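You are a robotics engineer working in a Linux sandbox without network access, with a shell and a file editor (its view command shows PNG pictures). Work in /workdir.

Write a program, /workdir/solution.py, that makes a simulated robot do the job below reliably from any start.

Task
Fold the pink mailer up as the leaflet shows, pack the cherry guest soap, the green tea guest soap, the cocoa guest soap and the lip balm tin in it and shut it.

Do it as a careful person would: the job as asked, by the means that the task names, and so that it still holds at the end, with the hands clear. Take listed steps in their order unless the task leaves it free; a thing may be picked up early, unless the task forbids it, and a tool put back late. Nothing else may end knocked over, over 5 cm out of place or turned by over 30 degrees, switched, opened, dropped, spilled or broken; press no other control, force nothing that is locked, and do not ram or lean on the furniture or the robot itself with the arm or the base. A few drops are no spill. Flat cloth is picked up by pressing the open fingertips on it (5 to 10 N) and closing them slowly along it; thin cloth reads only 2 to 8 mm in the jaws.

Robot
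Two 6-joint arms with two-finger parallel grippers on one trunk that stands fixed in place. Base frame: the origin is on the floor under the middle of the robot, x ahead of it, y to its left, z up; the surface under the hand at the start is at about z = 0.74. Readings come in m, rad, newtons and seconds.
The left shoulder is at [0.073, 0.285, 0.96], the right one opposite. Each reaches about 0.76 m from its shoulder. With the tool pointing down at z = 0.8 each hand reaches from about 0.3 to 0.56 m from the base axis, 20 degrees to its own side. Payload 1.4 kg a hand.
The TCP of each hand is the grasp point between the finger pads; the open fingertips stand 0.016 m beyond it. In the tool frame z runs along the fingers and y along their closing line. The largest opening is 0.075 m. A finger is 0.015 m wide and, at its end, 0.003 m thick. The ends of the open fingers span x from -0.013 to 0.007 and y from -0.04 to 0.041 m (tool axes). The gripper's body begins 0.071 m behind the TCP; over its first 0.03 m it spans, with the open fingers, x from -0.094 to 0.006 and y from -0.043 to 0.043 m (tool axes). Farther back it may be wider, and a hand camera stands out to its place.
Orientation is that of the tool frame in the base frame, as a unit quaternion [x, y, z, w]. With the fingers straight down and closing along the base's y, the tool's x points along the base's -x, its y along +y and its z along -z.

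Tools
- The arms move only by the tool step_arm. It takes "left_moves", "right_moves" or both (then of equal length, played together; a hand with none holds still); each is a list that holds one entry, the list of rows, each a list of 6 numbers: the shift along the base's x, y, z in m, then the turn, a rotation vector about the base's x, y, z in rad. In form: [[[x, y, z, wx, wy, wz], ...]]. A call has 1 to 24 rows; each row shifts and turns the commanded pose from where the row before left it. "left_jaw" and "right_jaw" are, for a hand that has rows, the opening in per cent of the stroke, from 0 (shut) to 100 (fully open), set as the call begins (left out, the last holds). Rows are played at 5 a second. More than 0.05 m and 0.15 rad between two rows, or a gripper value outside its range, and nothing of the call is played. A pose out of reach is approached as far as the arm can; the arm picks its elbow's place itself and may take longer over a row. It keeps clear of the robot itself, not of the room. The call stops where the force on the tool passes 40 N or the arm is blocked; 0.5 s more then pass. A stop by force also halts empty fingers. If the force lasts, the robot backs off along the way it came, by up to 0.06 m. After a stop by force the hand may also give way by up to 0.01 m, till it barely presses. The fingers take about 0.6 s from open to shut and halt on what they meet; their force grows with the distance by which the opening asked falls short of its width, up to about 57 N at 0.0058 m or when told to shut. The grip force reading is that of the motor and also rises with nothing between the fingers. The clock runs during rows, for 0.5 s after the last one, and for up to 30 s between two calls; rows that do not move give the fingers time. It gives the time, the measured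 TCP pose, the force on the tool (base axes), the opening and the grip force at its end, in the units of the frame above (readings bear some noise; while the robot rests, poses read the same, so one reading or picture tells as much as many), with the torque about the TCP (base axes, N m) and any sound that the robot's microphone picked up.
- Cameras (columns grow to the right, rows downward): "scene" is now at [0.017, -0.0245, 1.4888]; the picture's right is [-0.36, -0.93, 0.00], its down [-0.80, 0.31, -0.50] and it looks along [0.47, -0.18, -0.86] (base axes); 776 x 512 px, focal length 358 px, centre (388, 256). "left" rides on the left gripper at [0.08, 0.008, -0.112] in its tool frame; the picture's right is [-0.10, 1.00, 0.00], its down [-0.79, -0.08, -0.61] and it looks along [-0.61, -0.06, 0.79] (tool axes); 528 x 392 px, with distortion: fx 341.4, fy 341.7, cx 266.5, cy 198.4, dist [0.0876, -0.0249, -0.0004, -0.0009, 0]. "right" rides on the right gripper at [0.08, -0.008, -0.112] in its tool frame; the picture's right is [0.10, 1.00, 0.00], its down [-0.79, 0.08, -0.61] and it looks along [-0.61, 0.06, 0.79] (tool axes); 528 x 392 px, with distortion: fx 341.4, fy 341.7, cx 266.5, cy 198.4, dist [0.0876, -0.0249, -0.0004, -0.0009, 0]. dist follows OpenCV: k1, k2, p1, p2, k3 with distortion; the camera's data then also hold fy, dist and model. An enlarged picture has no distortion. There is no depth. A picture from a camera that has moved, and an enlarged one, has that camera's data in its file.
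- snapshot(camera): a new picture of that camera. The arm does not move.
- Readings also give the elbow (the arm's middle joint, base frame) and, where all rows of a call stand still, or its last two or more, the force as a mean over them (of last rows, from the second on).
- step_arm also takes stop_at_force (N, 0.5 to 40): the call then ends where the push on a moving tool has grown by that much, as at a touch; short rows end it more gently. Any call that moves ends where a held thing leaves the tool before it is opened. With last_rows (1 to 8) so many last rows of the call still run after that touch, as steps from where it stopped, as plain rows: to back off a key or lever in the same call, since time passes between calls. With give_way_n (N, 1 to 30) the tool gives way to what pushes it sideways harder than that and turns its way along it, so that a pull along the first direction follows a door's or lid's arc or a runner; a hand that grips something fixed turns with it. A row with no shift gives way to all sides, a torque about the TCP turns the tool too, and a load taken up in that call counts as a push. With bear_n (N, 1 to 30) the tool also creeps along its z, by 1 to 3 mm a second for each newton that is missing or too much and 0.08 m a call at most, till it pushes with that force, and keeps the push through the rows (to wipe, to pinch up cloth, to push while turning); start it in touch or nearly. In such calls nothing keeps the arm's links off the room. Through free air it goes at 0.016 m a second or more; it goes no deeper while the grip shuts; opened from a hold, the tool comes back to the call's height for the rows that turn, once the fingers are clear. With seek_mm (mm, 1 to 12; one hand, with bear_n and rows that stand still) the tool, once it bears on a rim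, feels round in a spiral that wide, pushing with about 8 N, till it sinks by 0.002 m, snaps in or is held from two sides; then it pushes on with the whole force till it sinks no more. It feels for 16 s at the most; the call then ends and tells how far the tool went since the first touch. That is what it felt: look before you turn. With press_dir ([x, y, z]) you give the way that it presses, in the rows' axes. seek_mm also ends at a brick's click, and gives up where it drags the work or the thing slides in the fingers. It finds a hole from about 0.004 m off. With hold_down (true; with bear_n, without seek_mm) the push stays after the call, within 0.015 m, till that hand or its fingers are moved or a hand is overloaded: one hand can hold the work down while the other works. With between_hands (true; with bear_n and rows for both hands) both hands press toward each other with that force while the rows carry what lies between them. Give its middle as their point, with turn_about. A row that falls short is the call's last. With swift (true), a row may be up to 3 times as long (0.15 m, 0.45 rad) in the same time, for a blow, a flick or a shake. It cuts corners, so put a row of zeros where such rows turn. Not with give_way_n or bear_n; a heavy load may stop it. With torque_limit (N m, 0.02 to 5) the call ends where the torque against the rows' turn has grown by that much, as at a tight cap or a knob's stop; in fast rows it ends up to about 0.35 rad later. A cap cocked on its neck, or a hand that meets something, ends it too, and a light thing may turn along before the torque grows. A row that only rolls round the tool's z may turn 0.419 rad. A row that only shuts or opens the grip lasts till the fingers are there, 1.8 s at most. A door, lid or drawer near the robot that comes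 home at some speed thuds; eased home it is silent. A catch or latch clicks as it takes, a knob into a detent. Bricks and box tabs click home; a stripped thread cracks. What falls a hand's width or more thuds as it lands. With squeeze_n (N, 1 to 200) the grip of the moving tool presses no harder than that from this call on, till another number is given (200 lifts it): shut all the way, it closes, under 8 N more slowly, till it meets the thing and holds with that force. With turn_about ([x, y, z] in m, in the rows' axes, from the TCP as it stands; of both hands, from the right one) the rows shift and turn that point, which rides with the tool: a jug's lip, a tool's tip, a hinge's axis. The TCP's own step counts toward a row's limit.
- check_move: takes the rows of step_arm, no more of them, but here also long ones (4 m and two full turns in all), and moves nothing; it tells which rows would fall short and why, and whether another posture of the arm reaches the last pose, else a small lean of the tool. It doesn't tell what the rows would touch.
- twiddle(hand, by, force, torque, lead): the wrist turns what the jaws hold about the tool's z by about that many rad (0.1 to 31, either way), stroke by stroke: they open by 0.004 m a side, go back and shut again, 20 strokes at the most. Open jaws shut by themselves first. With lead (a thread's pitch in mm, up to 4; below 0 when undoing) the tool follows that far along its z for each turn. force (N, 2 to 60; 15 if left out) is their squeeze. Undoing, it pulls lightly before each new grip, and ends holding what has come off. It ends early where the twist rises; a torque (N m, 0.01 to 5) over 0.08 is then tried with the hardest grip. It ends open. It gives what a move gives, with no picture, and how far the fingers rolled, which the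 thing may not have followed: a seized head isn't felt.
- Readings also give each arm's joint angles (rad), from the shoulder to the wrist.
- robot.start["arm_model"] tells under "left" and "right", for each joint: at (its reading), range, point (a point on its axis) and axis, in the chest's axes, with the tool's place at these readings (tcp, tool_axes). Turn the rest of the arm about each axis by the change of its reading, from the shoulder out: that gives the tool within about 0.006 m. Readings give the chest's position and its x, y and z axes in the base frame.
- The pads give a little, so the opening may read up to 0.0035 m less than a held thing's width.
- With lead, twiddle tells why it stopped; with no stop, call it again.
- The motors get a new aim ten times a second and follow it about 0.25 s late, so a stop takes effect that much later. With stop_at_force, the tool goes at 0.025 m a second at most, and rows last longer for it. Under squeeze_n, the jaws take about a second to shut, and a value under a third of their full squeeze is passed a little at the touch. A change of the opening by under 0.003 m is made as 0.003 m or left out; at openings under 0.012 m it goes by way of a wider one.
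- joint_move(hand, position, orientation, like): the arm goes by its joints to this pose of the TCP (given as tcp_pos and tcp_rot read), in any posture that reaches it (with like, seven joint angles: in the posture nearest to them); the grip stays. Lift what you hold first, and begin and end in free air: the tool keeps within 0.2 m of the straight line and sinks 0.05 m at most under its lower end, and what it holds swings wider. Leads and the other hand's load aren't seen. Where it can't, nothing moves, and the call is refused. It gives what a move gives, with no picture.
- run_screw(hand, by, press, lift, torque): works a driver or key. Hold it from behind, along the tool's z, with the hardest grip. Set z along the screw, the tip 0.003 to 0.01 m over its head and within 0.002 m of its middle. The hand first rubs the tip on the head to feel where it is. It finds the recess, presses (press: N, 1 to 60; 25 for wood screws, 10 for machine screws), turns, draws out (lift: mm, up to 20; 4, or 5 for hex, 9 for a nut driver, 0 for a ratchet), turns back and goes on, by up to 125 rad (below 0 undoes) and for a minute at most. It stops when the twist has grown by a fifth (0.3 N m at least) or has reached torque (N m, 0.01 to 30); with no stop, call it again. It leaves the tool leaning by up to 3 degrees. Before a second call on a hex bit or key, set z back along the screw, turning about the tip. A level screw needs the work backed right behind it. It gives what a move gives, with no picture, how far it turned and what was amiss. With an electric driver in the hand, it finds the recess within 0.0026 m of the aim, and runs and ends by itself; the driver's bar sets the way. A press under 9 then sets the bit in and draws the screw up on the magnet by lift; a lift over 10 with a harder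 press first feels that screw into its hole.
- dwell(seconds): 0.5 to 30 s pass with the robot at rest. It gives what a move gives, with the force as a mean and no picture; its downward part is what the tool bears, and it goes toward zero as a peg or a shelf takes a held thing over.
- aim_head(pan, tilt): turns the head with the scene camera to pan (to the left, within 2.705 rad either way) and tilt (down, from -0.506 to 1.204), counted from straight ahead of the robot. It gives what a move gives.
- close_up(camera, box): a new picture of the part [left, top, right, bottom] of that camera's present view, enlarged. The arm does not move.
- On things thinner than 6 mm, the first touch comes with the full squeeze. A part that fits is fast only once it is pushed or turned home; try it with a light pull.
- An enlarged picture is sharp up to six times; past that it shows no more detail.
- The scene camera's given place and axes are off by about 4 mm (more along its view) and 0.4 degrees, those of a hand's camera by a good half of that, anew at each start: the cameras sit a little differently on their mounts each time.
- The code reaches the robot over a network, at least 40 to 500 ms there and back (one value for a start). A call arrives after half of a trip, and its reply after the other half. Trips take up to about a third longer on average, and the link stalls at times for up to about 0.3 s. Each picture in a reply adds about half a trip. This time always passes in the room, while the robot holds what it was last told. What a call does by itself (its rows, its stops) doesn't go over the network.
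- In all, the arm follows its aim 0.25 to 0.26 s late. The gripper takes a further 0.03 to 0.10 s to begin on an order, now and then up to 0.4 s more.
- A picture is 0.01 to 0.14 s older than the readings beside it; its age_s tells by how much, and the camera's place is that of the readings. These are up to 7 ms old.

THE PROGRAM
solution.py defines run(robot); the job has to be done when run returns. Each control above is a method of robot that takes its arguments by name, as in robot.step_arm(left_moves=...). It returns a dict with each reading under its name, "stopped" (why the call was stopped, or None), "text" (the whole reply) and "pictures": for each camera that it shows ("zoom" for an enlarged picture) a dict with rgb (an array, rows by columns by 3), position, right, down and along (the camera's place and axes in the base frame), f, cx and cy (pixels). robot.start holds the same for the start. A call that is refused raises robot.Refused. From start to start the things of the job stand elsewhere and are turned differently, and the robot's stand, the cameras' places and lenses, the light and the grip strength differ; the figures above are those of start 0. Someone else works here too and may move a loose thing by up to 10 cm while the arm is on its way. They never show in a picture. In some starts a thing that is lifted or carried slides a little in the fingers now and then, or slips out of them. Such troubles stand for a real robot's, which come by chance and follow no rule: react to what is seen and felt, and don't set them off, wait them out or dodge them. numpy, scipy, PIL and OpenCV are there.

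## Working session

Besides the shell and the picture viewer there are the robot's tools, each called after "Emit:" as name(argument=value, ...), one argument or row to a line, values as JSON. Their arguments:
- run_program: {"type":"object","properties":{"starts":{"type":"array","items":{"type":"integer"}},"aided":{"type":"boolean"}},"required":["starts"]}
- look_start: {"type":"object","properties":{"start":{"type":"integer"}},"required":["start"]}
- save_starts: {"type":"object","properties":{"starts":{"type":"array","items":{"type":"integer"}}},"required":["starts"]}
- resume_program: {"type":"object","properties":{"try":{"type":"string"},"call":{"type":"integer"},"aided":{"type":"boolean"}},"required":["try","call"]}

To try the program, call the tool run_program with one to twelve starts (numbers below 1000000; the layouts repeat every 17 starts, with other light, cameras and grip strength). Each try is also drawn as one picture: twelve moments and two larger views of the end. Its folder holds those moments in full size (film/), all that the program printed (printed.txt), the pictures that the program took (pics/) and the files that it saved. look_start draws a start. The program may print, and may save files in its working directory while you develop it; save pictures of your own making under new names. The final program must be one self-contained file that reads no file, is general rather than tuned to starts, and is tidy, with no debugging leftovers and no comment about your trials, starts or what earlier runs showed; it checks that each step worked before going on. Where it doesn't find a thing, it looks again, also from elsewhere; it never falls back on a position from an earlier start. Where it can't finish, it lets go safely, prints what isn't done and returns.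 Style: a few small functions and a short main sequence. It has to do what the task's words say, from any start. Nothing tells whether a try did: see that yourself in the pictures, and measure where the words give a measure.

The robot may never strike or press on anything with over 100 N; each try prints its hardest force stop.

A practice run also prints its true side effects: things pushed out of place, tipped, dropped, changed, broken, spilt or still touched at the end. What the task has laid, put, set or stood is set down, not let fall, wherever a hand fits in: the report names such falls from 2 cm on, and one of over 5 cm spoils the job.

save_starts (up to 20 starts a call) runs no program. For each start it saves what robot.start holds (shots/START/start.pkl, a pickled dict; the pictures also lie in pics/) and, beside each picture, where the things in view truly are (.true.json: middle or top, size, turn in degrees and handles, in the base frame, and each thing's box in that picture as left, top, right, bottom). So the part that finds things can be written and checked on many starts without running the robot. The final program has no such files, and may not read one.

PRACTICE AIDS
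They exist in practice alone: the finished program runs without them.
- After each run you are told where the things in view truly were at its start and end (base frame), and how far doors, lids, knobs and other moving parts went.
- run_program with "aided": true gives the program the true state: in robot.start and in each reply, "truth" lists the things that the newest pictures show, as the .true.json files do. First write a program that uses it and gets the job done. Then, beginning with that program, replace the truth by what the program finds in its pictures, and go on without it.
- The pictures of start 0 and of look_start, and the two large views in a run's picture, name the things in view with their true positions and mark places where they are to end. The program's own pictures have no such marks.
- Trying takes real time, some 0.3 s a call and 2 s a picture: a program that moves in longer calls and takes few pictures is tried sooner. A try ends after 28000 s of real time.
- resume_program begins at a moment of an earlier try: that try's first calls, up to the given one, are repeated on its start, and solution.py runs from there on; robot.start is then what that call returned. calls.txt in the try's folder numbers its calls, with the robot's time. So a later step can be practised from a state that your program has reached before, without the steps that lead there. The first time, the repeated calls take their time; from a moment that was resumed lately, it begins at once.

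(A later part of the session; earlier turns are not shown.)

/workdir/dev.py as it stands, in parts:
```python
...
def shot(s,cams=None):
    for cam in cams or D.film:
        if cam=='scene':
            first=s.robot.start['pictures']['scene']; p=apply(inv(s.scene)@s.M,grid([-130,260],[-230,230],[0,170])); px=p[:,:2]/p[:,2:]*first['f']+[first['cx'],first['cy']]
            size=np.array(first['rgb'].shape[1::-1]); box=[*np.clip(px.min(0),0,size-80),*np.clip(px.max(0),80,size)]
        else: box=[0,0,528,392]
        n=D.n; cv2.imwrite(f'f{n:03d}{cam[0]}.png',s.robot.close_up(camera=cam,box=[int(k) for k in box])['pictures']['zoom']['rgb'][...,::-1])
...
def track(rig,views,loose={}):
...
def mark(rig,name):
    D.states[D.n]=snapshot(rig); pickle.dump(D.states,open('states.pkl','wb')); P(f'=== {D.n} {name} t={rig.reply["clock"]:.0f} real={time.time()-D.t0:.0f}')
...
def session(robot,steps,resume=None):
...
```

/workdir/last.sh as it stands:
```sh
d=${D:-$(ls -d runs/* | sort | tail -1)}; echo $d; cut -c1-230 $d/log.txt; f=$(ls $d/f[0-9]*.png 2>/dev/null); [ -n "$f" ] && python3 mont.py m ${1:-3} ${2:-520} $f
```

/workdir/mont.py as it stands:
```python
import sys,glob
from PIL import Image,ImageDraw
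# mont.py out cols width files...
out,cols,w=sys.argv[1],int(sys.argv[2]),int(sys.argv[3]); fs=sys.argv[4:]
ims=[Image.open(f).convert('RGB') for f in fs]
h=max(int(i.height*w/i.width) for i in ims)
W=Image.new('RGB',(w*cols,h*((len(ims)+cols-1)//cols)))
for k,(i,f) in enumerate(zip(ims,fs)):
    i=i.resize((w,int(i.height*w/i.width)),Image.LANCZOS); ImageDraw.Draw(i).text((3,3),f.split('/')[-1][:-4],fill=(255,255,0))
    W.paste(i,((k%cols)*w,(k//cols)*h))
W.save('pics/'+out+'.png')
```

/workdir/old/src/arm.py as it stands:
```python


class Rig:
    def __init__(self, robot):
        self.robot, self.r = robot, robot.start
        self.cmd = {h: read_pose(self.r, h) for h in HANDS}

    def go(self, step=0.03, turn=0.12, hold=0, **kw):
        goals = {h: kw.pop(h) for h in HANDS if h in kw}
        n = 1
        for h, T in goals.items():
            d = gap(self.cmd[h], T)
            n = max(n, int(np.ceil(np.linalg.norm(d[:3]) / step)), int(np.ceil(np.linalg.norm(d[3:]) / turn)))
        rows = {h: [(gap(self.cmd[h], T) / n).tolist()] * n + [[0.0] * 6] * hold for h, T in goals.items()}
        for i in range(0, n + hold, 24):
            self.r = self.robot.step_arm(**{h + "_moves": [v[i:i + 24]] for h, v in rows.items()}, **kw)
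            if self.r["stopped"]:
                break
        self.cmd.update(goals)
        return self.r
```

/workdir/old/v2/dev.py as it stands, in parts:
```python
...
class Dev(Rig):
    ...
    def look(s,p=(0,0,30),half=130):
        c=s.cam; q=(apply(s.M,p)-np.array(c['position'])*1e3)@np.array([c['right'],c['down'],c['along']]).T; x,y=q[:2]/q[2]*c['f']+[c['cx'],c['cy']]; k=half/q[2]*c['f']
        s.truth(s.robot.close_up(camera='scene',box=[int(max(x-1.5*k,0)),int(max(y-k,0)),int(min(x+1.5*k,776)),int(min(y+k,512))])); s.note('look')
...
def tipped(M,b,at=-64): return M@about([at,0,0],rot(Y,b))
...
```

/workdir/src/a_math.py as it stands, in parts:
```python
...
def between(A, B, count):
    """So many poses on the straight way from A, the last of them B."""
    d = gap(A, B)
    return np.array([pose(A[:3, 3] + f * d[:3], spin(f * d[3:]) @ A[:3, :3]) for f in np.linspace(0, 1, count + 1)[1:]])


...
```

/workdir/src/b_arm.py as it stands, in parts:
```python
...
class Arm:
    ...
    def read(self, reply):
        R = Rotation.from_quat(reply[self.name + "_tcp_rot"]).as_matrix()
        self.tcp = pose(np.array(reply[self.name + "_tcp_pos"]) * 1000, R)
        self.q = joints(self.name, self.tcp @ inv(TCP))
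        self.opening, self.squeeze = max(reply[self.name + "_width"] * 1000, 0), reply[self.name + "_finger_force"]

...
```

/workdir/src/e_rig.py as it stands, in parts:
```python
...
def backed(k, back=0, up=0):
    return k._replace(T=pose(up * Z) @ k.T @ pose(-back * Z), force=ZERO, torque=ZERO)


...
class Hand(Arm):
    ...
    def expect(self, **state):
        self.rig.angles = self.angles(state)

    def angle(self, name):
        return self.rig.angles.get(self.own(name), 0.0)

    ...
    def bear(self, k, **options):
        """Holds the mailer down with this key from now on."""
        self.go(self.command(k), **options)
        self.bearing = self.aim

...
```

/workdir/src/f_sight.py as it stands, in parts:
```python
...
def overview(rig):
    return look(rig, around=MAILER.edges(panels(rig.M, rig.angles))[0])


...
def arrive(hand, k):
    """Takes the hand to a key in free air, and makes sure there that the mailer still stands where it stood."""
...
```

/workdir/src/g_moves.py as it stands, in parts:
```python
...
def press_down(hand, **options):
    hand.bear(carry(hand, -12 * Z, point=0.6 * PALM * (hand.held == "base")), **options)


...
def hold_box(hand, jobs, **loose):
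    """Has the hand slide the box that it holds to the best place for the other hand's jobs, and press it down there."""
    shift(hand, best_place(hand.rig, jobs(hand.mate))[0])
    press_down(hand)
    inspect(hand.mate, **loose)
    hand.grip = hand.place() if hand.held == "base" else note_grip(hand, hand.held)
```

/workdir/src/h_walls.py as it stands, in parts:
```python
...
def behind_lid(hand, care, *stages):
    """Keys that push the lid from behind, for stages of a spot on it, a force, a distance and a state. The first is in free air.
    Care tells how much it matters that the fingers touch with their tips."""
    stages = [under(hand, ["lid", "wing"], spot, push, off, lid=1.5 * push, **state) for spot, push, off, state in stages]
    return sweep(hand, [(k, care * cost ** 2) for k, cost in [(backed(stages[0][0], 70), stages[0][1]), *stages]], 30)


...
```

Emit:
run_program(
  starts=[1,2,5,10],
  aided=true,
)

```text
start 1: the program ran to its end; ended at 282 s after 194 calls; force stops 0; side effects: mailer is still touched; mailer left back ear is still touched; mailer right side is still touched; mailer right inner is still touched; mailer left front ear is still touched; mailer right roll is still touched; picture: runs/139_start1/film.png
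truly, at the start (base frame, m): pink mailer middle [0.461, 0.047, 0.741], turned -68.0 degrees; cherry guest soap middle [0.43, 0.373, 0.757], turned -103.0 degrees; pink mailer inside top [0.465, 0.048, 0.743], turned -68.0 degrees; green tea guest soap middle [0.527, 0.349, 0.757], turned -103.0 degrees; cocoa guest soap middle [0.421, -0.3, 0.757], turned -90.0 degrees; lip balm tin middle [0.521, -0.3, 0.757], turned -90.0 degrees; pink mailer left inner wall middle [0.384, 0.236, 0.741], turned to 0.0 degrees (shut 90.0, open 0.0); pink mailer left wall top middle [0.397, 0.204, 0.741], turned to 0.0 degrees (shut 90.0, open 0.0); pink mailer left outer wall middle [0.41, 0.172, 0.741], turned to 0.0 degrees (shut 90.0, open 0.0); pink mailer front wall middle [0.373, 0.011, 0.741], turned to 0.0 degrees (shut 90.0, open 0.0); pink mailer right front ear middle [0.422, -0.108, 0.741], turned to -0.0 degrees (shut 90.0, open 0.0); pink mailer left front ear middle [0.325, 0.131, 0.741], turned to -0.0 degrees (shut 90.0, open 0.0); pink mailer left back ear middle [0.5, 0.201, 0.741], turned to 0.0 degrees (shut 90.0, open 0.0); order board middle [0.479, 0.361, 0.744], turned -103.0 degrees; pink mailer right outer wall middle [0.512, -0.078, 0.741], turned to 0.0 degrees (shut 90.0, open 0.0); pink mailer right wall top middle [0.525, -0.111, 0.741], turned to 0.0 degrees (shut 90.0, open 0.0)
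truly, at the end (base frame, m): pink mailer middle [0.415, 0.019, 0.741], turned -95.0 degrees; cherry guest soap middle [0.43, 0.373, 0.757], turned -103.0 degrees; pink mailer inside top [0.419, 0.018, 0.743], turned -95.0 degrees; green tea guest soap middle [0.527, 0.349, 0.757], turned -103.0 degrees; cocoa guest soap middle [0.421, -0.3, 0.757], turned -90.0 degrees; lip balm tin middle [0.521, -0.3, 0.757], turned -90.0 degrees; pink mailer right back ear middle [0.444, -0.084, 0.773], turned to 89.6 degrees (shut 90.0, open 0.0); pink mailer left back ear middle [0.46, 0.114, 0.773], turned to 92.6 degrees (shut 90.0, open 0.0); pink mailer right outer wall middle [0.407, -0.084, 0.773], turned to 89.7 degrees (shut 90.0, open 0.0); pink mailer right inner wall middle [0.407, -0.078, 0.775], turned to 100.0 degrees (shut 90.0, open 0.0); pink mailer right wall top middle [0.407, -0.081, 0.805], turned to 80.3 degrees (shut 90.0, open 0.0); pink mailer left outer wall middle [0.427, 0.153, 0.742], turned to 1.3 degrees (shut 90.0, open 0.0); pink mailer right front ear middle [0.371, -0.078, 0.773], turned to 89.6 degrees (shut 90.0, open 0.0); pink mailer left front ear middle [0.386, 0.118, 0.773], turned to 97.1 degrees (shut 90.0, open 0.0); pink mailer left wall top middle [0.429, 0.188, 0.743], turned to 0.1 degrees (shut 90.0, open 0.0); pink mailer back wall middle [0.481, 0.013, 0.773], turned to 87.3 degrees (shut 90.0, open 0.0)
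truly, parts that move: pink mailer left inner wall turns from 90 (shut) to 0 (open) degrees: 0 at the start, -0.2 to 0 on the way, -0.1 at the end; pink mailer left wall top turns from 90 (shut) to 0 (open) degrees: 0 at the start, -0.6 to 0.1 on the way, 0.1 at the end; pink mailer left outer wall turns from 90 (shut) to 0 (open) degrees: 0 at the start, 0 to 10.8 on the way, 1.3 at the end; pink mailer front wall turns from 90 (shut) to 0 (open) degrees: 0 at the start, 0 to 88.7 on the way, 88.3 at the end; pink mailer right front ear turns from 90 (shut) to 0 (open) degrees: -0 at the start, -0.2 to 152.2 on the way, 89.6 at the end; pink mailer left front ear turns from 90 (shut) to 0 (open) degrees: -0 at the start, -1.2 to 164.1 on the way, 97.1 at the end; pink mailer left back ear turns from 90 (shut) to 0 (open) degrees: 0 at the start, -3.7 to 155.8 on the way, 92.6 at the end; pink mailer right outer wall turns from 90 (shut) to 0 (open) degrees: 0 at the start, 0 to 90.4 on the way, 89.7 at the end

start 2: the program ran to its end; ended at 202 s after 131 calls; force stops 0; side effects: mailer front is still touched; picture: runs/139_start2/film.png
truly, at the start (base frame, m): pink mailer middle [0.305, -0.045, 0.741], turned -108.0 degrees; cherry guest soap middle [0.33, 0.339, 0.757], turned -121.0 degrees; pink mailer inside top [0.308, -0.046, 0.743], turned -108.0 degrees; green tea guest soap middle [0.415, 0.287, 0.757], turned -121.0 degrees; cocoa guest soap middle [0.363, -0.349, 0.757], turned 130.0 degrees; lip balm tin middle [0.287, -0.413, 0.757], turned 130.0 degrees; pink mailer left wall top middle [0.356, 0.117, 0.741], turned to 0.0 degrees (shut 90.0, open 0.0); pink mailer left outer wall middle [0.345, 0.084, 0.741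], turned to 0.0 degrees (shut 90.0, open 0.0); pink mailer left inner wall middle [0.366, 0.15, 0.741], turned to 0.0 degrees (shut 90.0, open 0.0); pink mailer left front ear middle [0.254, 0.107, 0.741], turned to -0.0 degrees (shut 90.0, open 0.0); pink mailer right outer wall middle [0.264, -0.173, 0.741], turned to 0.0 degrees (shut 90.0, open 0.0); pink mailer left back ear middle [0.433, 0.049, 0.741], turned to 0.0 degrees (shut 90.0, open 0.0); pink mailer right wall top middle [0.253, -0.206, 0.741], turned to 0.0 degrees (shut 90.0, open 0.0); pink mailer right back ear middle [0.355, -0.196, 0.741], turned to 0.0 degrees (shut 90.0, open 0.0); pink mailer right inner wall middle [0.243, -0.239, 0.741], turned to 0.0 degrees (shut 90.0, open 0.0); pink mailer front wall middle [0.214, -0.016, 0.741], turned to 0.0 degrees (shut 90.0, open 0.0)
truly, at the end (base frame, m): pink mailer middle [0.402, -0.054, 0.742], turned -129.0 degrees; cherry guest soap middle [0.33, 0.339, 0.757], turned -121.0 degrees; pink mailer inside top [0.405, -0.056, 0.743], turned -129.0 degrees; green tea guest soap middle [0.415, 0.287, 0.757], turned -121.0 degrees; cocoa guest soap middle [0.363, -0.349, 0.757], turned 130.0 degrees; lip balm tin middle [0.287, -0.413, 0.757], turned 130.0 degrees; pink mailer front wall middle [0.336, 0.001, 0.764], turned to 46.2 degrees (shut 90.0, open 0.0); pink mailer left front ear middle [0.418, 0.1, 0.763], turned to -0.5 degrees (shut 90.0, open 0.0); pink mailer left outer wall middle [0.488, 0.051, 0.742], turned to 0.2 degrees (shut 90.0, open 0.0); pink mailer left wall top middle [0.51, 0.078, 0.742], turned to 0.9 degrees (shut 90.0, open 0.0); pink mailer right front ear middle [0.255, -0.099, 0.763], turned to -0.5 degrees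 (shut 90.0, open 0.0); pink mailer left inner wall middle [0.532, 0.104, 0.743], turned to 1.0 degrees (shut 90.0, open 0.0); pink mailer back wall middle [0.475, -0.114, 0.749], turned to 14.1 degrees (shut 90.0, open 0.0); pink mailer left back ear middle [0.556, -0.013, 0.749], turned to 0.7 degrees (shut 90.0, open 0.0); pink mailer right outer wall middle [0.317, -0.158, 0.742], turned to 0.2 degrees (shut 90.0, open 0.0); pink mailer right wall top middle [0.295, -0.185, 0.742], turned to 0.0 degrees (shut 90.0, open 0.0)
truly, parts that move: pink mailer left wall top turns from 90 (shut) to 0 (open) degrees: 0 at the start, 0 to 5.1 on the way, 0.9 at the end; pink mailer left outer wall turns from 90 (shut) to 0 (open) degrees: 0 at the start, 0 to 6.2 on the way, 0.2 at the end; pink mailer left inner wall turns from 90 (shut) to 0 (open) degrees: 0 at the start, 0 to 1 on the way, 1 at the end; pink mailer left front ear turns from 90 (shut) to 0 (open) degrees: -0 at the start, -1.5 to 1.1 on the way, -0.5 at the end; pink mailer right outer wall turns from 90 (shut) to 0 (open) degrees: 0 at the start, 0 to 2 on the way, 0.2 at the end; pink mailer left back ear turns from 90 (shut) to 0 (open) degrees: 0 at the start, 0 to 0.7 on the way, 0.7 at the end; pink mailer right wall top turns from 90 (shut) to 0 (open) degrees: 0 at the start, 0 to 0 on the way, 0 at the end; pink mailer right back ear turns from 90 (shut) to 0 (open) degrees: 0 at the start, 0 to 2.3 on the way, 0.9 at the end

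start 5: the program ran to its end; ended at 391 s after 305 calls; force stops 0; side effects: none; picture: runs/139_start5/film.png
truly, at the start (base frame, m): pink mailer middle [0.294, -0.122, 0.741], turned -90.0 degrees; cherry guest soap middle [0.338, 0.173, 0.757], turned 7.0 degrees; pink mailer inside top [0.298, -0.122, 0.743], turned -90.0 degrees; green tea guest soap middle [0.326, 0.273, 0.757], turned 7.0 degrees; cocoa guest soap middle [0.441, -0.498, 0.757], turned 71.0 degrees; lip balm tin middle [0.346, -0.466, 0.757], turned 71.0 degrees; pink mailer left outer wall middle [0.294, 0.013, 0.741], turned to 0.0 degrees (shut 90.0, open 0.0); pink mailer left wall top middle [0.295, 0.048, 0.741], turned to 0.0 degrees (shut 90.0, open 0.0); pink mailer left inner wall middle [0.295, 0.082, 0.741], turned to 0.0 degrees (shut 90.0, open 0.0); pink mailer left back ear middle [0.389, 0.006, 0.741], turned to 0.0 degrees (shut 90.0, open 0.0); pink mailer back wall middle [0.389, -0.122, 0.741], turned to -0.0 degrees (shut 90.0, open 0.0); sample board middle [0.394, -0.482, 0.744], turned 71.0 degrees; pink mailer left lid wing middle [0.485, -0.007, 0.741], turned to 0.0 degrees (shut 90.0, open 0.0); order board middle [0.332, 0.223, 0.744], turned 7.0 degrees; pink mailer lid middle [0.483, -0.123, 0.741], turned to 0.0 degrees (shut 90.0, open 0.0); pink mailer right outer wall middle [0.293, -0.257, 0.741], turned to 0.0 degrees (shut 90.0, open 0.0)
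truly, at the end (base frame, m): pink mailer middle [0.369, -0.136, 0.741], turned -92.0 degrees; cherry guest soap middle [0.338, 0.173, 0.757], turned 7.0 degrees; pink mailer inside top [0.373, -0.136, 0.743], turned -92.0 degrees; green tea guest soap middle [0.326, 0.273, 0.757], turned 7.0 degrees; cocoa guest soap middle [0.441, -0.498, 0.757], turned 71.0 degrees; lip balm tin middle [0.346, -0.466, 0.757], turned 71.0 degrees; pink mailer right wall top middle [0.366, -0.236, 0.805], turned to 79.9 degrees (shut 90.0, open 0.0); pink mailer left lid wing middle [0.437, -0.023, 0.868], turned to 0.2 degrees (shut 90.0, open 0.0); pink mailer left wall top middle [0.373, -0.036, 0.805], turned to 84.4 degrees (shut 90.0, open 0.0); pink mailer right lid wing middle [0.429, -0.254, 0.868], turned to 1.2 degrees (shut 90.0, open 0.0); pink mailer right inner wall middle [0.366, -0.232, 0.775], turned to 99.3 degrees (shut 90.0, open 0.0); pink mailer left back ear middle [0.408, -0.037, 0.772], turned to 89.6 degrees (shut 90.0, open 0.0); pink mailer right back ear middle [0.401, -0.237, 0.772], turned to 89.6 degrees (shut 90.0, open 0.0); pink mailer right outer wall middle [0.366, -0.239, 0.773], turned to 89.6 degrees (shut 90.0, open 0.0); pink mailer left outer wall middle [0.373, -0.033, 0.773], turned to 89.6 degrees (shut 90.0, open 0.0); pink mailer left inner wall middle [0.373, -0.04, 0.774], turned to 94.9 degrees (shut 90.0, open 0.0)
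truly, parts that move: pink mailer left outer wall turns from 90 (shut) to 0 (open) degrees: 0 at the start, 0 to 90.4 on the way, 89.6 at the end; pink mailer left wall top turns from 90 (shut) to 0 (open) degrees: 0 at the start, 0 to 98.5 on the way, 84.4 at the end; pink mailer left inner wall turns from 90 (shut) to 0 (open) degrees: 0 at the start, 0 to 110 on the way, 94.9 at the end; pink mailer left back ear turns from 90 (shut) to 0 (open) degrees: 0 at the start, -0.9 to 158.3 on the way, 89.6 at the end; pink mailer back wall turns from 90 (shut) to 0 (open) degrees: -0 at the start, -0 to 139.3 on the way, 89.6 at the end; pink mailer left lid wing turns from 90 (shut) to 0 (open) degrees: 0 at the start, 0 to 0.2 on the way, 0.2 at the end; pink mailer lid turns from 90 (shut) to 0 (open) degrees: 0 at the start, -0.6 to 5.8 on the way, 0.9 at the end; pink mailer right outer wall turns from 90 (shut) to 0 (open) degrees: 0 at the start, 0 to 90.4 on the way, 89.6 at the end

start 10: the program ran to its end; ended at 136 s after 96 calls; force stops 0; side effects: mailer front is still touched; picture: runs/139_start10/film.png
truly, at the start (base frame, m): pink mailer middle [0.471, -0.1, 0.741], turned -114.0 degrees; cherry guest soap middle [0.455, 0.191, 0.757], turned -63.0 degrees; pink mailer inside top [0.475, -0.101, 0.743], turned -114.0 degrees; green tea guest soap middle [0.544, 0.237, 0.757], turned -63.0 degrees; cocoa guest soap middle [0.421, -0.45, 0.757], turned -90.0 degrees; lip balm tin middle [0.521, -0.45, 0.757], turned -90.0 degrees; pink mailer right front ear middle [0.333, -0.18, 0.741], turned to -0.0 degrees (shut 90.0, open 0.0); pink mailer right outer wall middle [0.417, -0.223, 0.741], turned to 0.0 degrees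 (shut 90.0, open 0.0); pink mailer right wall top middle [0.403, -0.255, 0.741], turned to 0.0 degrees (shut 90.0, open 0.0); pink mailer right inner wall middle [0.39, -0.287, 0.741], turned to 0.0 degrees (shut 90.0, open 0.0); pink mailer front wall middle [0.384, -0.062, 0.741], turned to 0.0 degrees (shut 90.0, open 0.0); pink mailer right back ear middle [0.506, -0.255, 0.741], turned to 0.0 degrees (shut 90.0, open 0.0); pink mailer left front ear middle [0.436, 0.056, 0.741], turned to -0.0 degrees (shut 90.0, open 0.0); pink mailer back wall middle [0.559, -0.138, 0.741], turned to -0.0 degrees (shut 90.0, open 0.0); pink mailer right lid wing middle [0.6, -0.282, 0.741], turned to 0.0 degrees (shut 90.0, open 0.0); pink mailer left outer wall middle [0.525, 0.024, 0.741], turned to 0.0 degrees (shut 90.0, open 0.0)
truly, at the end (base frame, m): pink mailer middle [0.477, -0.069, 0.741], turned -124.0 degrees; cherry guest soap middle [0.455, 0.191, 0.757], turned -63.0 degrees; pink mailer inside top [0.481, -0.072, 0.743], turned -124.0 degrees; green tea guest soap middle [0.544, 0.237, 0.757], turned -63.0 degrees; cocoa guest soap middle [0.421, -0.45, 0.757], turned -90.0 degrees; lip balm tin middle [0.521, -0.45, 0.757], turned -90.0 degrees; pink mailer front wall middle [0.406, -0.022, 0.764], turned to 45.1 degrees (shut 90.0, open 0.0); pink mailer left front ear middle [0.477, 0.085, 0.763], turned to 0.1 degrees (shut 90.0, open 0.0); pink mailer left outer wall middle [0.552, 0.043, 0.742], turned to 0.6 degrees (shut 90.0, open 0.0); pink mailer left wall top middle [0.571, 0.072, 0.742], turned to 1.1 degrees (shut 90.0, open 0.0); pink mailer right front ear middle [0.335, -0.129, 0.763], turned to -0.0 degrees (shut 90.0, open 0.0); pink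 mailer left inner wall middle [0.59, 0.101, 0.744], turned to 1.2 degrees (shut 90.0, open 0.0); pink mailer back wall middle [0.555, -0.121, 0.754], turned to 24.0 degrees (shut 90.0, open 0.0); pink mailer left back ear middle [0.624, -0.013, 0.754], turned to 1.3 degrees (shut 90.0, open 0.0); pink mailer right outer wall middle [0.403, -0.182, 0.742], turned to 0.2 degrees (shut 90.0, open 0.0); order board middle [0.499, 0.214, 0.744], turned -63.0 degrees
truly, parts that move: pink mailer right front ear turns from 90 (shut) to 0 (open) degrees: -0 at the start, -0 to -0 on the way, -0 at the end; pink mailer right outer wall turns from 90 (shut) to 0 (open) degrees: 0 at the start, 0 to 0.4 on the way, 0.2 at the end; pink mailer right wall top turns from 90 (shut) to 0 (open) degrees: 0 at the start, 0 to 0 on the way, -0 at the end; pink mailer right inner wall turns from 90 (shut) to 0 (open) degrees: 0 at the start, 0 to 0 on the way, -0 at the end; pink mailer front wall turns from 90 (shut) to 0 (open) degrees: 0 at the start, 0 to 47.5 on the way, 45.1 at the end; pink mailer right back ear turns from 90 (shut) to 0 (open) degrees: 0 at the start, 0 to 0 on the way, 0 at the end; pink mailer left front ear turns from 90 (shut) to 0 (open) degrees: -0 at the start, -0 to 0.1 on the way, 0.1 at the end; pink mailer back wall turns from 90 (shut) to 0 (open) degrees: -0 at the start, -0 to 67.5 on the way, 24 at the end
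```

```bash
cd /workdir && for s in 2 10; do echo "#### $s"; awk '/=== .* raise_back_wall/{f=1} f' runs/139_start$s/log.txt | cut -c1-200 | head -22; done; echo '### 1';  awk '/=== .* roll_over/{f=1} f' runs/139_start1/log.txt | cut -c1-200
```

```text
#### 2
=== 108 raise_back_wall right t=162 real=255
=== 108 hold_box left t=162 real=255
   place r [382 -58 -32] -> [382 -58 -44] 0.9 [18 106 24 99] [22 68 41 99] rim 30
109 hold_box/shift l[-69 60 28]P[-2 -0 -1]w2.2/59 F=45 M[387 -68 -43 2]
110 hold_box/press_down l[-86 45 22]P[-0 -1 -8]w2.2/59 F=47 M[384 -65 -43 0]
113 track  376/0.71 moved [3 -1 2] err [-0.3  0.2 -0.2] B29(28) 
   sweep r 80>-80 80>-100 80>-100 80>-100 70>-120 50>-120 50>-140 50>-160 50>-160 60>-140 [16 61 10 4 99]
114 arrive/travel r[175 151 116]P[-0 1 2] L=0
116 track  350/0.80 moved [1 -1 -0] err [ 0.3 -0.6 -0.4]  
117 fold_box/raise_back_wall l[-86 58 79]P[-5 1 4]w2.2/59 lt=5 lo=6 F=24 M[387 -65 -43 22]
118 fold_box/raise_back_wall r[187 70 106]P[-1 0 -1] F=27 B=30 rw=2 M[392 -62 -42 21]
119 raise_back_wall/press_down l[-91 52 22]P[8 -3 -17]w2.2/59 lt=1 lo=1 F=46 B=43 L=2 M[389 -58 -42 0]
121 track  367/0.84 moved [5 8 1] err [ 0.1  0.4 -0.5] B46(43) 
122 fold_box/raise_back_wall r[153 83 71]P[-1 -1 1] rw=4
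123 fold_box/raise_back_wall r[-1 65 46]P[-2 0 -0] lo=2 lfe=-2 ro=2 F=98 B=12 M[391 -31 -36 52]
124 fold_box/raise_back_wall r[-1 66 46]P[-2 -0 -0] 
125 fold_box/raise_back_wall r[-1 66 46]P[-2 0 -0] 
126 fold_box/raise_back_wall r[102 102 97]P[1 0 1] ro=0 rbe=2 F=73 B=23 rw=2 L=-1 M[398 -49 -39 27]
127 view_from/travel r[141 169 148]P[-0 1 1] lo=0 F=46 B=14 M[402 -54 -39 0]
131 track  399/0.79 moved [13 5 3] err [ 0.3  1.1 -0.7] B13(14) 
FAILED Trouble('the back wall does not stay up')  fold_box raise_back_wall require
=== 131 FAILED t=201 real=383
#### 10
=== 74 raise_back_wall right t=104 real=170
=== 74 hold_box left t=104 real=170
   place r [469 -97 -23] -> [469 -67 -35] 0.8 [15 219 45 99] [31 118 41 99] rim 38
75 hold_box/shift l[-84 78 24]P[-3 2 0]w2.2/54  M[470 -79 -36 0]
76 hold_box/press_down l[-84 35 21]P[-3 1 -6]w2.2/54 
   LAG 0.17
79 track  398/0.73 moved [-1 -8 -1] err [-0.6 -0.3 -0.7] B28(28) 
   sweep r 70>-100 70>-100 70>-120 70>-120 60>-120 50>-120 40>-120 40>-140 40>-140 60>-120 [12 235 13 5 99]
80 arrive/travel r[196 150 134]P[2 -2 1] L=0
   LAG 0.17
82 track  382/0.80 moved [1 -1 -0] err [ 0.3 -1.1 -0.7]  
83 fold_box/raise_back_wall l[-87 52 81]P[-4 0 3]w2.2/54 F=24 lo=7 lt=5 li=4 M[473 -76 -36 22]
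84 fold_box/raise_back_wall r[190 75 103]P[-0 -2 -1] B=20 rw=-2 L=-1 M[485 -65 -33 21]
85 raise_back_wall/press_down l[-91 44 20]P[6 -1 -14]w2.2/55 F=45 B=23 lo=1 lt=1 M[475 -71 -34 0]
87 track  348/0.83 moved [4 8 2] err [-0.4 -0.4 -0.8] B22(23) 
88 fold_box/raise_back_wall r[142 96 68]P[-6 -2 1] B=12 rw=-4 L=-4
89 fold_box/raise_back_wall r[-10 70 51]P[-1 -1 -1] B=24 M[477 -69 -34 0]
90 fold_box/raise_back_wall r[-10 70 51]P[-1 -1 -1] 
91 fold_box/raise_back_wall r[105 100 108]P[1 -1 0] rw=1 L=-2
93 view_from/travel r[144 169 281]P[1 -2 -1] li=1
96 track  372/0.77 moved [2 2 1] err [ 0.1 -0.3  0. ] B23(24) 
FAILED Trouble('the back wall does not stay up')  fold_box raise_back_wall require
### 1
=== 180 roll_over right t=261 real=667
181 fold_side/roll_over r[17 129 103]P[0 -2 -0] ro=90 rt=12 ri=10
182 fold_side/roll_over r[17 112 90]P[-0 -1 -2] rt=45 ri=13
183 fold_side/roll_over r[13 103 74]P[0 -0 -3] rt=75
184 fold_side/roll_over r[11 94 56]P[0 1 -2] ro=88 rt=98
185 fold_side/roll_over r[31 90 47]P[2 1 -5] ri=19
186 fold_side/roll_over r[44 86 41]P[2 2 -4]w66.0/1 ri=24 rbe=90
187 fold_side/roll_over r[44 93 31]P[1 2 -2]w55.9/0 ri=41
188 fold_side/roll_over r[43 94 27]P[1 1 -3]w44.2/1 ri=51
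189 fold_side/roll_over r[42 93 22]P[1 1 -3]w33.1/0 ri=57
190 fold_side/roll_over r[43 101 23]P[1 -0 -3]w9.0/21 ro=90 rt=71 ri=109 M[415 19 -5 0]
=== 190 lock right t=273 real=701
191 fold_side/lock r[42 100 23]P[1 1 -5]w9.0/21 
192 fold_side/lock r[42 101 22]P[1 1 -8]w9.0/22 rt=73 ri=107
193 fold_side/lock r[41 103 21]P[2 2 -11]w9.0/22 rt=79 ri=101
194 fold_side/lock r[43 99 23]P[0 0 -1]w9.0/22 ri=100 [click, click]
FAILED Trouble('the tabs of the right wall do not click in')  fold_box fold_side lock require
=== 194 FAILED t=282 real=733
```

```bash
cd /workdir && for s in 1 5; do echo "#### $s"; awk '/=== .* raise_back_wall/{f=1} f' runs/139_start$s/log.txt | cut -c1-200 | sed -n 5,20p; done; cat > solution.py <<'E'
exec(open('/workdir/dev.py').read())
def rbw(hand):
    rig, mate = hand.rig, hand.mate
    hold_box(mate, lid_jobs, back=15)
    first = hand.angle("back")
    outside, beneath, lifting, *keys, returning, clear = behind_lid(
        hand, 10, ((176, 90), 0, 12, dict(roll=18, lift=24, swing=9)),
        *((spot, push, off, dict(back=max(back, first + 18))) for spot, push, off, back in (
            ((172, 84), 0.5, 0, 42), ((165, 76), 1, 0, 62), ((158, 70), 1.5, 0, 80), ((154, 66), 2, 0, 100), ((154, 64), 2.5, 0, 120),
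            ((152, 62), 3, 0, 142), ((160, 80), 0, 10, 110), ((170, 100), 0, 25, 84))))
    arrive(hand, backed(outside, 15))
    mate.bear(tipped(mate, front=38))
    hand.do(outside, beneath)
    press_down(mate, step=15)
    hand.expect(back=max(first + 12, 32))
    track(rig, [look(rig, hand), overview(rig)], {"back": 10})
    hand.do(lifting, keep=0.6, step=20)
    mark(rig,'lifted')
    last=lifting
    for k in keys[:3]:
        for T in between(last.T,k.T,2):
            hand.do(k._replace(T=T), step=20); shot(rig,['scene'])
        last=k
def steps(rig): rbw(rig.hands['right'])
def run(robot): session(robot, steps, resume=('139_start2',108))
E
```

```text
#### 1
   STOPPED r q[29 33 136 -31 -25 -89] aim[29 36 137 -19 -23 -87] ["right joints allow a turn about the tool's z of", 'stopped in row 2 (right hand)']
74 hold_box/press_down r[-79 32 30]P[0 0 0]w2.3/53 F=41 M[477 29 30 3] STOP stopped in row 2 (right hand): the arm was blocked; the commanded pose is now the measured one
75 hold_box/press_down l[25 427 186]P[0 0 3] r[-86 35 20]P[-3 1 -4]w2.3/53 F=47 M[472 25 29 0]
78 track  430/0.80 moved [-3 8 1] err [0.7 0.  0.4] B14(15) 
   sweep l 80>-80 80>-80 80>-100 80>-100 80>-100 70>-100 50>-100 50>-120 50>-120 60>-120 [12 188 14 4 99]
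79 arrive/travel l[177 158 91]P[-0 1 1] L=-2
81 track  400/0.81 moved [-0 0 -0] err [0.4 0.5 0.3]  
82 fold_box/raise_back_wall r[-92 57 74]P[1 -1 2]w2.3/53 F=28 ro=8 rt=3 M[475 13 28 20]
83 fold_box/raise_back_wall l[185 81 75]P[0 -1 -0] B=17 M[484 1 26 20]
84 raise_back_wall/press_down r[-89 52 20]P[4 -2 -12]w2.3/53 F=46 ro=1 rt=1 lw=7 B=39 L=2 M[484 10 26 0]
86 track  334/0.80 moved [13 -15 -4] err [ 0.9  0.6 -0.3] lw0(7) B42(39) 
87 fold_box/raise_back_wall l[161 91 61]P[-2 -2 0] B=37
88 fold_box/raise_back_wall l[4 66 58]P[-3 -2 -2] lbe=-3 lw=1 B=137 L=5 M[486 9 25 0]
89 fold_box/raise_back_wall l[4 66 58]P[-3 -2 -2] 
90 fold_box/raise_back_wall l[102 102 106]P[0 -0 1] lbe=-1 B=77 L=1
95 track  322/0.89 moved [2 -0 -0] err [0.8 1.4 0.3] B78(77) 
#### 5
140 hold_box/press_down l[-84 37 22]P[-4 1 -6]w2.2/53  M[392 -84 -45 0]
   LAG 0.17
143 track  419/0.82 moved [-0 -6 -1] err [ 0.2 -0.5  0.7] B29(28) 
   sweep r 70>-120 70>-120 60>-140 60>-140 60>-140 50>-160 50>-160 40>180 50>-160 60>-140 [15 146 27 6 99]
144 arrive/travel r[225 141 133]P[1 -2 -1] L=0
   LAG 0.17
146 track  304/0.81 moved [0 -2 -0] err [ 0.3 -2.8  0.6]  
147 fold_box/raise_back_wall l[-88 53 84]P[-3 0 3]w2.2/53 lo=6 lt=4 li=4 F=23 M[397 -82 -45 22]
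148 fold_box/raise_back_wall r[184 72 96]P[2 -4 -1]  M[404 -75 -43 21]
149 raise_back_wall/press_down l[-96 46 23]P[8 -3 -17]w2.2/53 lo=1 lt=1 li=1 B=39 rw=2 F=46 M[395 -75 -44 0]
151 track  261/0.84 moved [2 10 1] err [-0.2 -1.5 -0. ] B41(39) 
152 fold_box/raise_back_wall r[149 80 82]P[-3 1 0] B=46 L=2
153 fold_box/raise_back_wall r[-0 65 55]P[-4 -1 -4] B=139 L=6 rbe=-7
154 fold_box/raise_back_wall r[-0 65 55]P[-4 -1 -4] 
155 fold_box/raise_back_wall r[104 100 107]P[1 -0 0] B=79 L=1 rbe=-1
160 track  417/0.86 moved [2 1 -0] err [ 1.7  0.1 -0. ] B80(79) 
```

Emit:
resume_program(
  try="139_start2",
  call=108,
  aided=true,
)

```text
start 2: the program ran to its end; ended at 191 s after 26 calls; force stops 0; side effects: mailer front is still touched; mailer back is still touched; picture: runs/140_start2/film.png
truly, at the start (base frame, m): pink mailer middle [0.305, -0.045, 0.741], turned -108.0 degrees; cherry guest soap middle [0.33, 0.339, 0.757], turned -121.0 degrees; pink mailer inside top [0.308, -0.046, 0.743], turned -108.0 degrees; green tea guest soap middle [0.415, 0.287, 0.757], turned -121.0 degrees; cocoa guest soap middle [0.363, -0.349, 0.757], turned 130.0 degrees; lip balm tin middle [0.287, -0.413, 0.757], turned 130.0 degrees; pink mailer left wall top middle [0.356, 0.117, 0.741], turned to 0.0 degrees (shut 90.0, open 0.0); pink mailer left outer wall middle [0.345, 0.084, 0.741], turned to 0.0 degrees (shut 90.0, open 0.0); pink mailer left inner wall middle [0.366, 0.15, 0.741], turned to 0.0 degrees (shut 90.0, open 0.0); pink mailer left front ear middle [0.254, 0.107, 0.741], turned to -0.0 degrees (shut 90.0, open 0.0); pink mailer right outer wall middle [0.264, -0.173, 0.741], turned to 0.0 degrees (shut 90.0, open 0.0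); pink mailer left back ear middle [0.433, 0.049, 0.741], turned to 0.0 degrees (shut 90.0, open 0.0); pink mailer right wall top middle [0.253, -0.206, 0.741], turned to 0.0 degrees (shut 90.0, open 0.0); pink mailer right back ear middle [0.355, -0.196, 0.741], turned to 0.0 degrees (shut 90.0, open 0.0); pink mailer right inner wall middle [0.243, -0.239, 0.741], turned to 0.0 degrees (shut 90.0, open 0.0); pink mailer front wall middle [0.214, -0.016, 0.741], turned to 0.0 degrees (shut 90.0, open 0.0)
truly, at the end (base frame, m): pink mailer middle [0.385, -0.054, 0.771], turned -131.0 degrees; cherry guest soap middle [0.33, 0.339, 0.757], turned -121.0 degrees; pink mailer inside top [0.387, -0.055, 0.775], turned -131.0 degrees; green tea guest soap middle [0.415, 0.287, 0.757], turned -121.0 degrees; cocoa guest soap middle [0.363, -0.349, 0.757], turned 130.0 degrees; lip balm tin middle [0.287, -0.413, 0.757], turned 130.0 degrees; pink mailer right back ear middle [0.346, -0.191, 0.831], turned to 0.3 degrees (shut 90.0, open 0.0); pink mailer front wall middle [0.326, -0.002, 0.764], turned to 73.3 degrees (shut 90.0, open 0.0); pink mailer left front ear middle [0.412, 0.094, 0.763], turned to -0.6 degrees (shut 90.0, open 0.0); pink mailer back wall middle [0.432, -0.095, 0.832], turned to 52.8 degrees (shut 90.0, open 0.0); pink mailer right lid wing middle [0.366, -0.191, 0.926], turned to -0.7 degrees (shut 90.0, open 0.0); pink mailer right outer wall middle [0.295, -0.154, 0.772], turned to 1.9 degrees (shut 90.0, open 0.0); pink mailer lid middle [0.442, -0.104, 0.925], turned to 1.3 degrees (shut 90.0, open 0.0); pink mailer left outer wall middle [0.474, 0.048, 0.772], turned to 1.9 degrees (shut 90.0, open 0.0); pink mailer right wall top middle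 [0.272, -0.18, 0.773], turned to 0.0 degrees (shut 90.0, open 0.0); pink mailer left wall top middle [0.497, 0.074, 0.773], turned to 1.1 degrees (shut 90.0, open 0.0)
truly, parts that move: pink mailer left wall top turns from 90 (shut) to 0 (open) degrees: 0 at the start, 0 to 5.1 on the way, 1.1 at the end; pink mailer left outer wall turns from 90 (shut) to 0 (open) degrees: 0 at the start, 0 to 6.1 on the way, 1.9 at the end; pink mailer left inner wall turns from 90 (shut) to 0 (open) degrees: 0 at the start, 0 to 0 on the way, 0 at the end; pink mailer left front ear turns from 90 (shut) to 0 (open) degrees: -0 at the start, -0.6 to 1.1 on the way, -0.6 at the end; pink mailer right outer wall turns from 90 (shut) to 0 (open) degrees: 0 at the start, 0 to 1.9 on the way, 1.9 at the end; pink mailer left back ear turns from 90 (shut) to 0 (open) degrees: 0 at the start, 0 to 0 on the way, 0 at the end; pink mailer right wall top turns from 90 (shut) to 0 (open) degrees: 0 at the start, 0 to 0 on the way, 0 at the end; pink mailer right back ear turns from 90 (shut) to 0 (open) degrees: 0 at the start, 0 to 0.3 on the way, 0.3 at the end
```

```bash
cd /workdir && bash last.sh 3 520 | tail -14
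```

```text
116 track  349/0.80 moved [1 -1 -0] err [ 0.9  0.  -0.4]  
117  l[-85 58 80]P[-5 1 4]w2.2/59 F=24 lo=6 lt=5 M[389 -65 -43 21]
118  r[187 69 105]P[-1 1 -1] F=26 B=30 rw=2 M[394 -62 -42 21]
119 press_down l[-92 51 22]P[7 -2 -15]w2.2/59 F=46 lo=1 lt=1 B=43 L=2 M[389 -58 -42 0]
121 track  362/0.83 moved [4 8 1] err [-0.  -0.2 -0.5] B46(43) 
122  r[154 83 72]P[-1 -1 0] rw=4
=== 122 lifted t=181 real=256
123  r[133 82 75]P[-1 -1 -0] B=51 rw=8
125  r[121 78 83]P[-1 -1 -1] B=58
127  r[110 77 82]P[-4 -3 -1] B=64 rw=-4 M[391 -59 -41 1]
129  r[91 70 92]P[-3 1 -0] F=52 B=69 rw=-1 M[391 -58 -41 7]
131  r[77 68 87]P[-4 -1 -1] F=59 ro=2 M[390 -57 -41 13]
133  r[64 64 86]P[-4 -1 -1] F=71 B=58 M[386 -54 -41 26]
=== 134 END t=191 real=287
```

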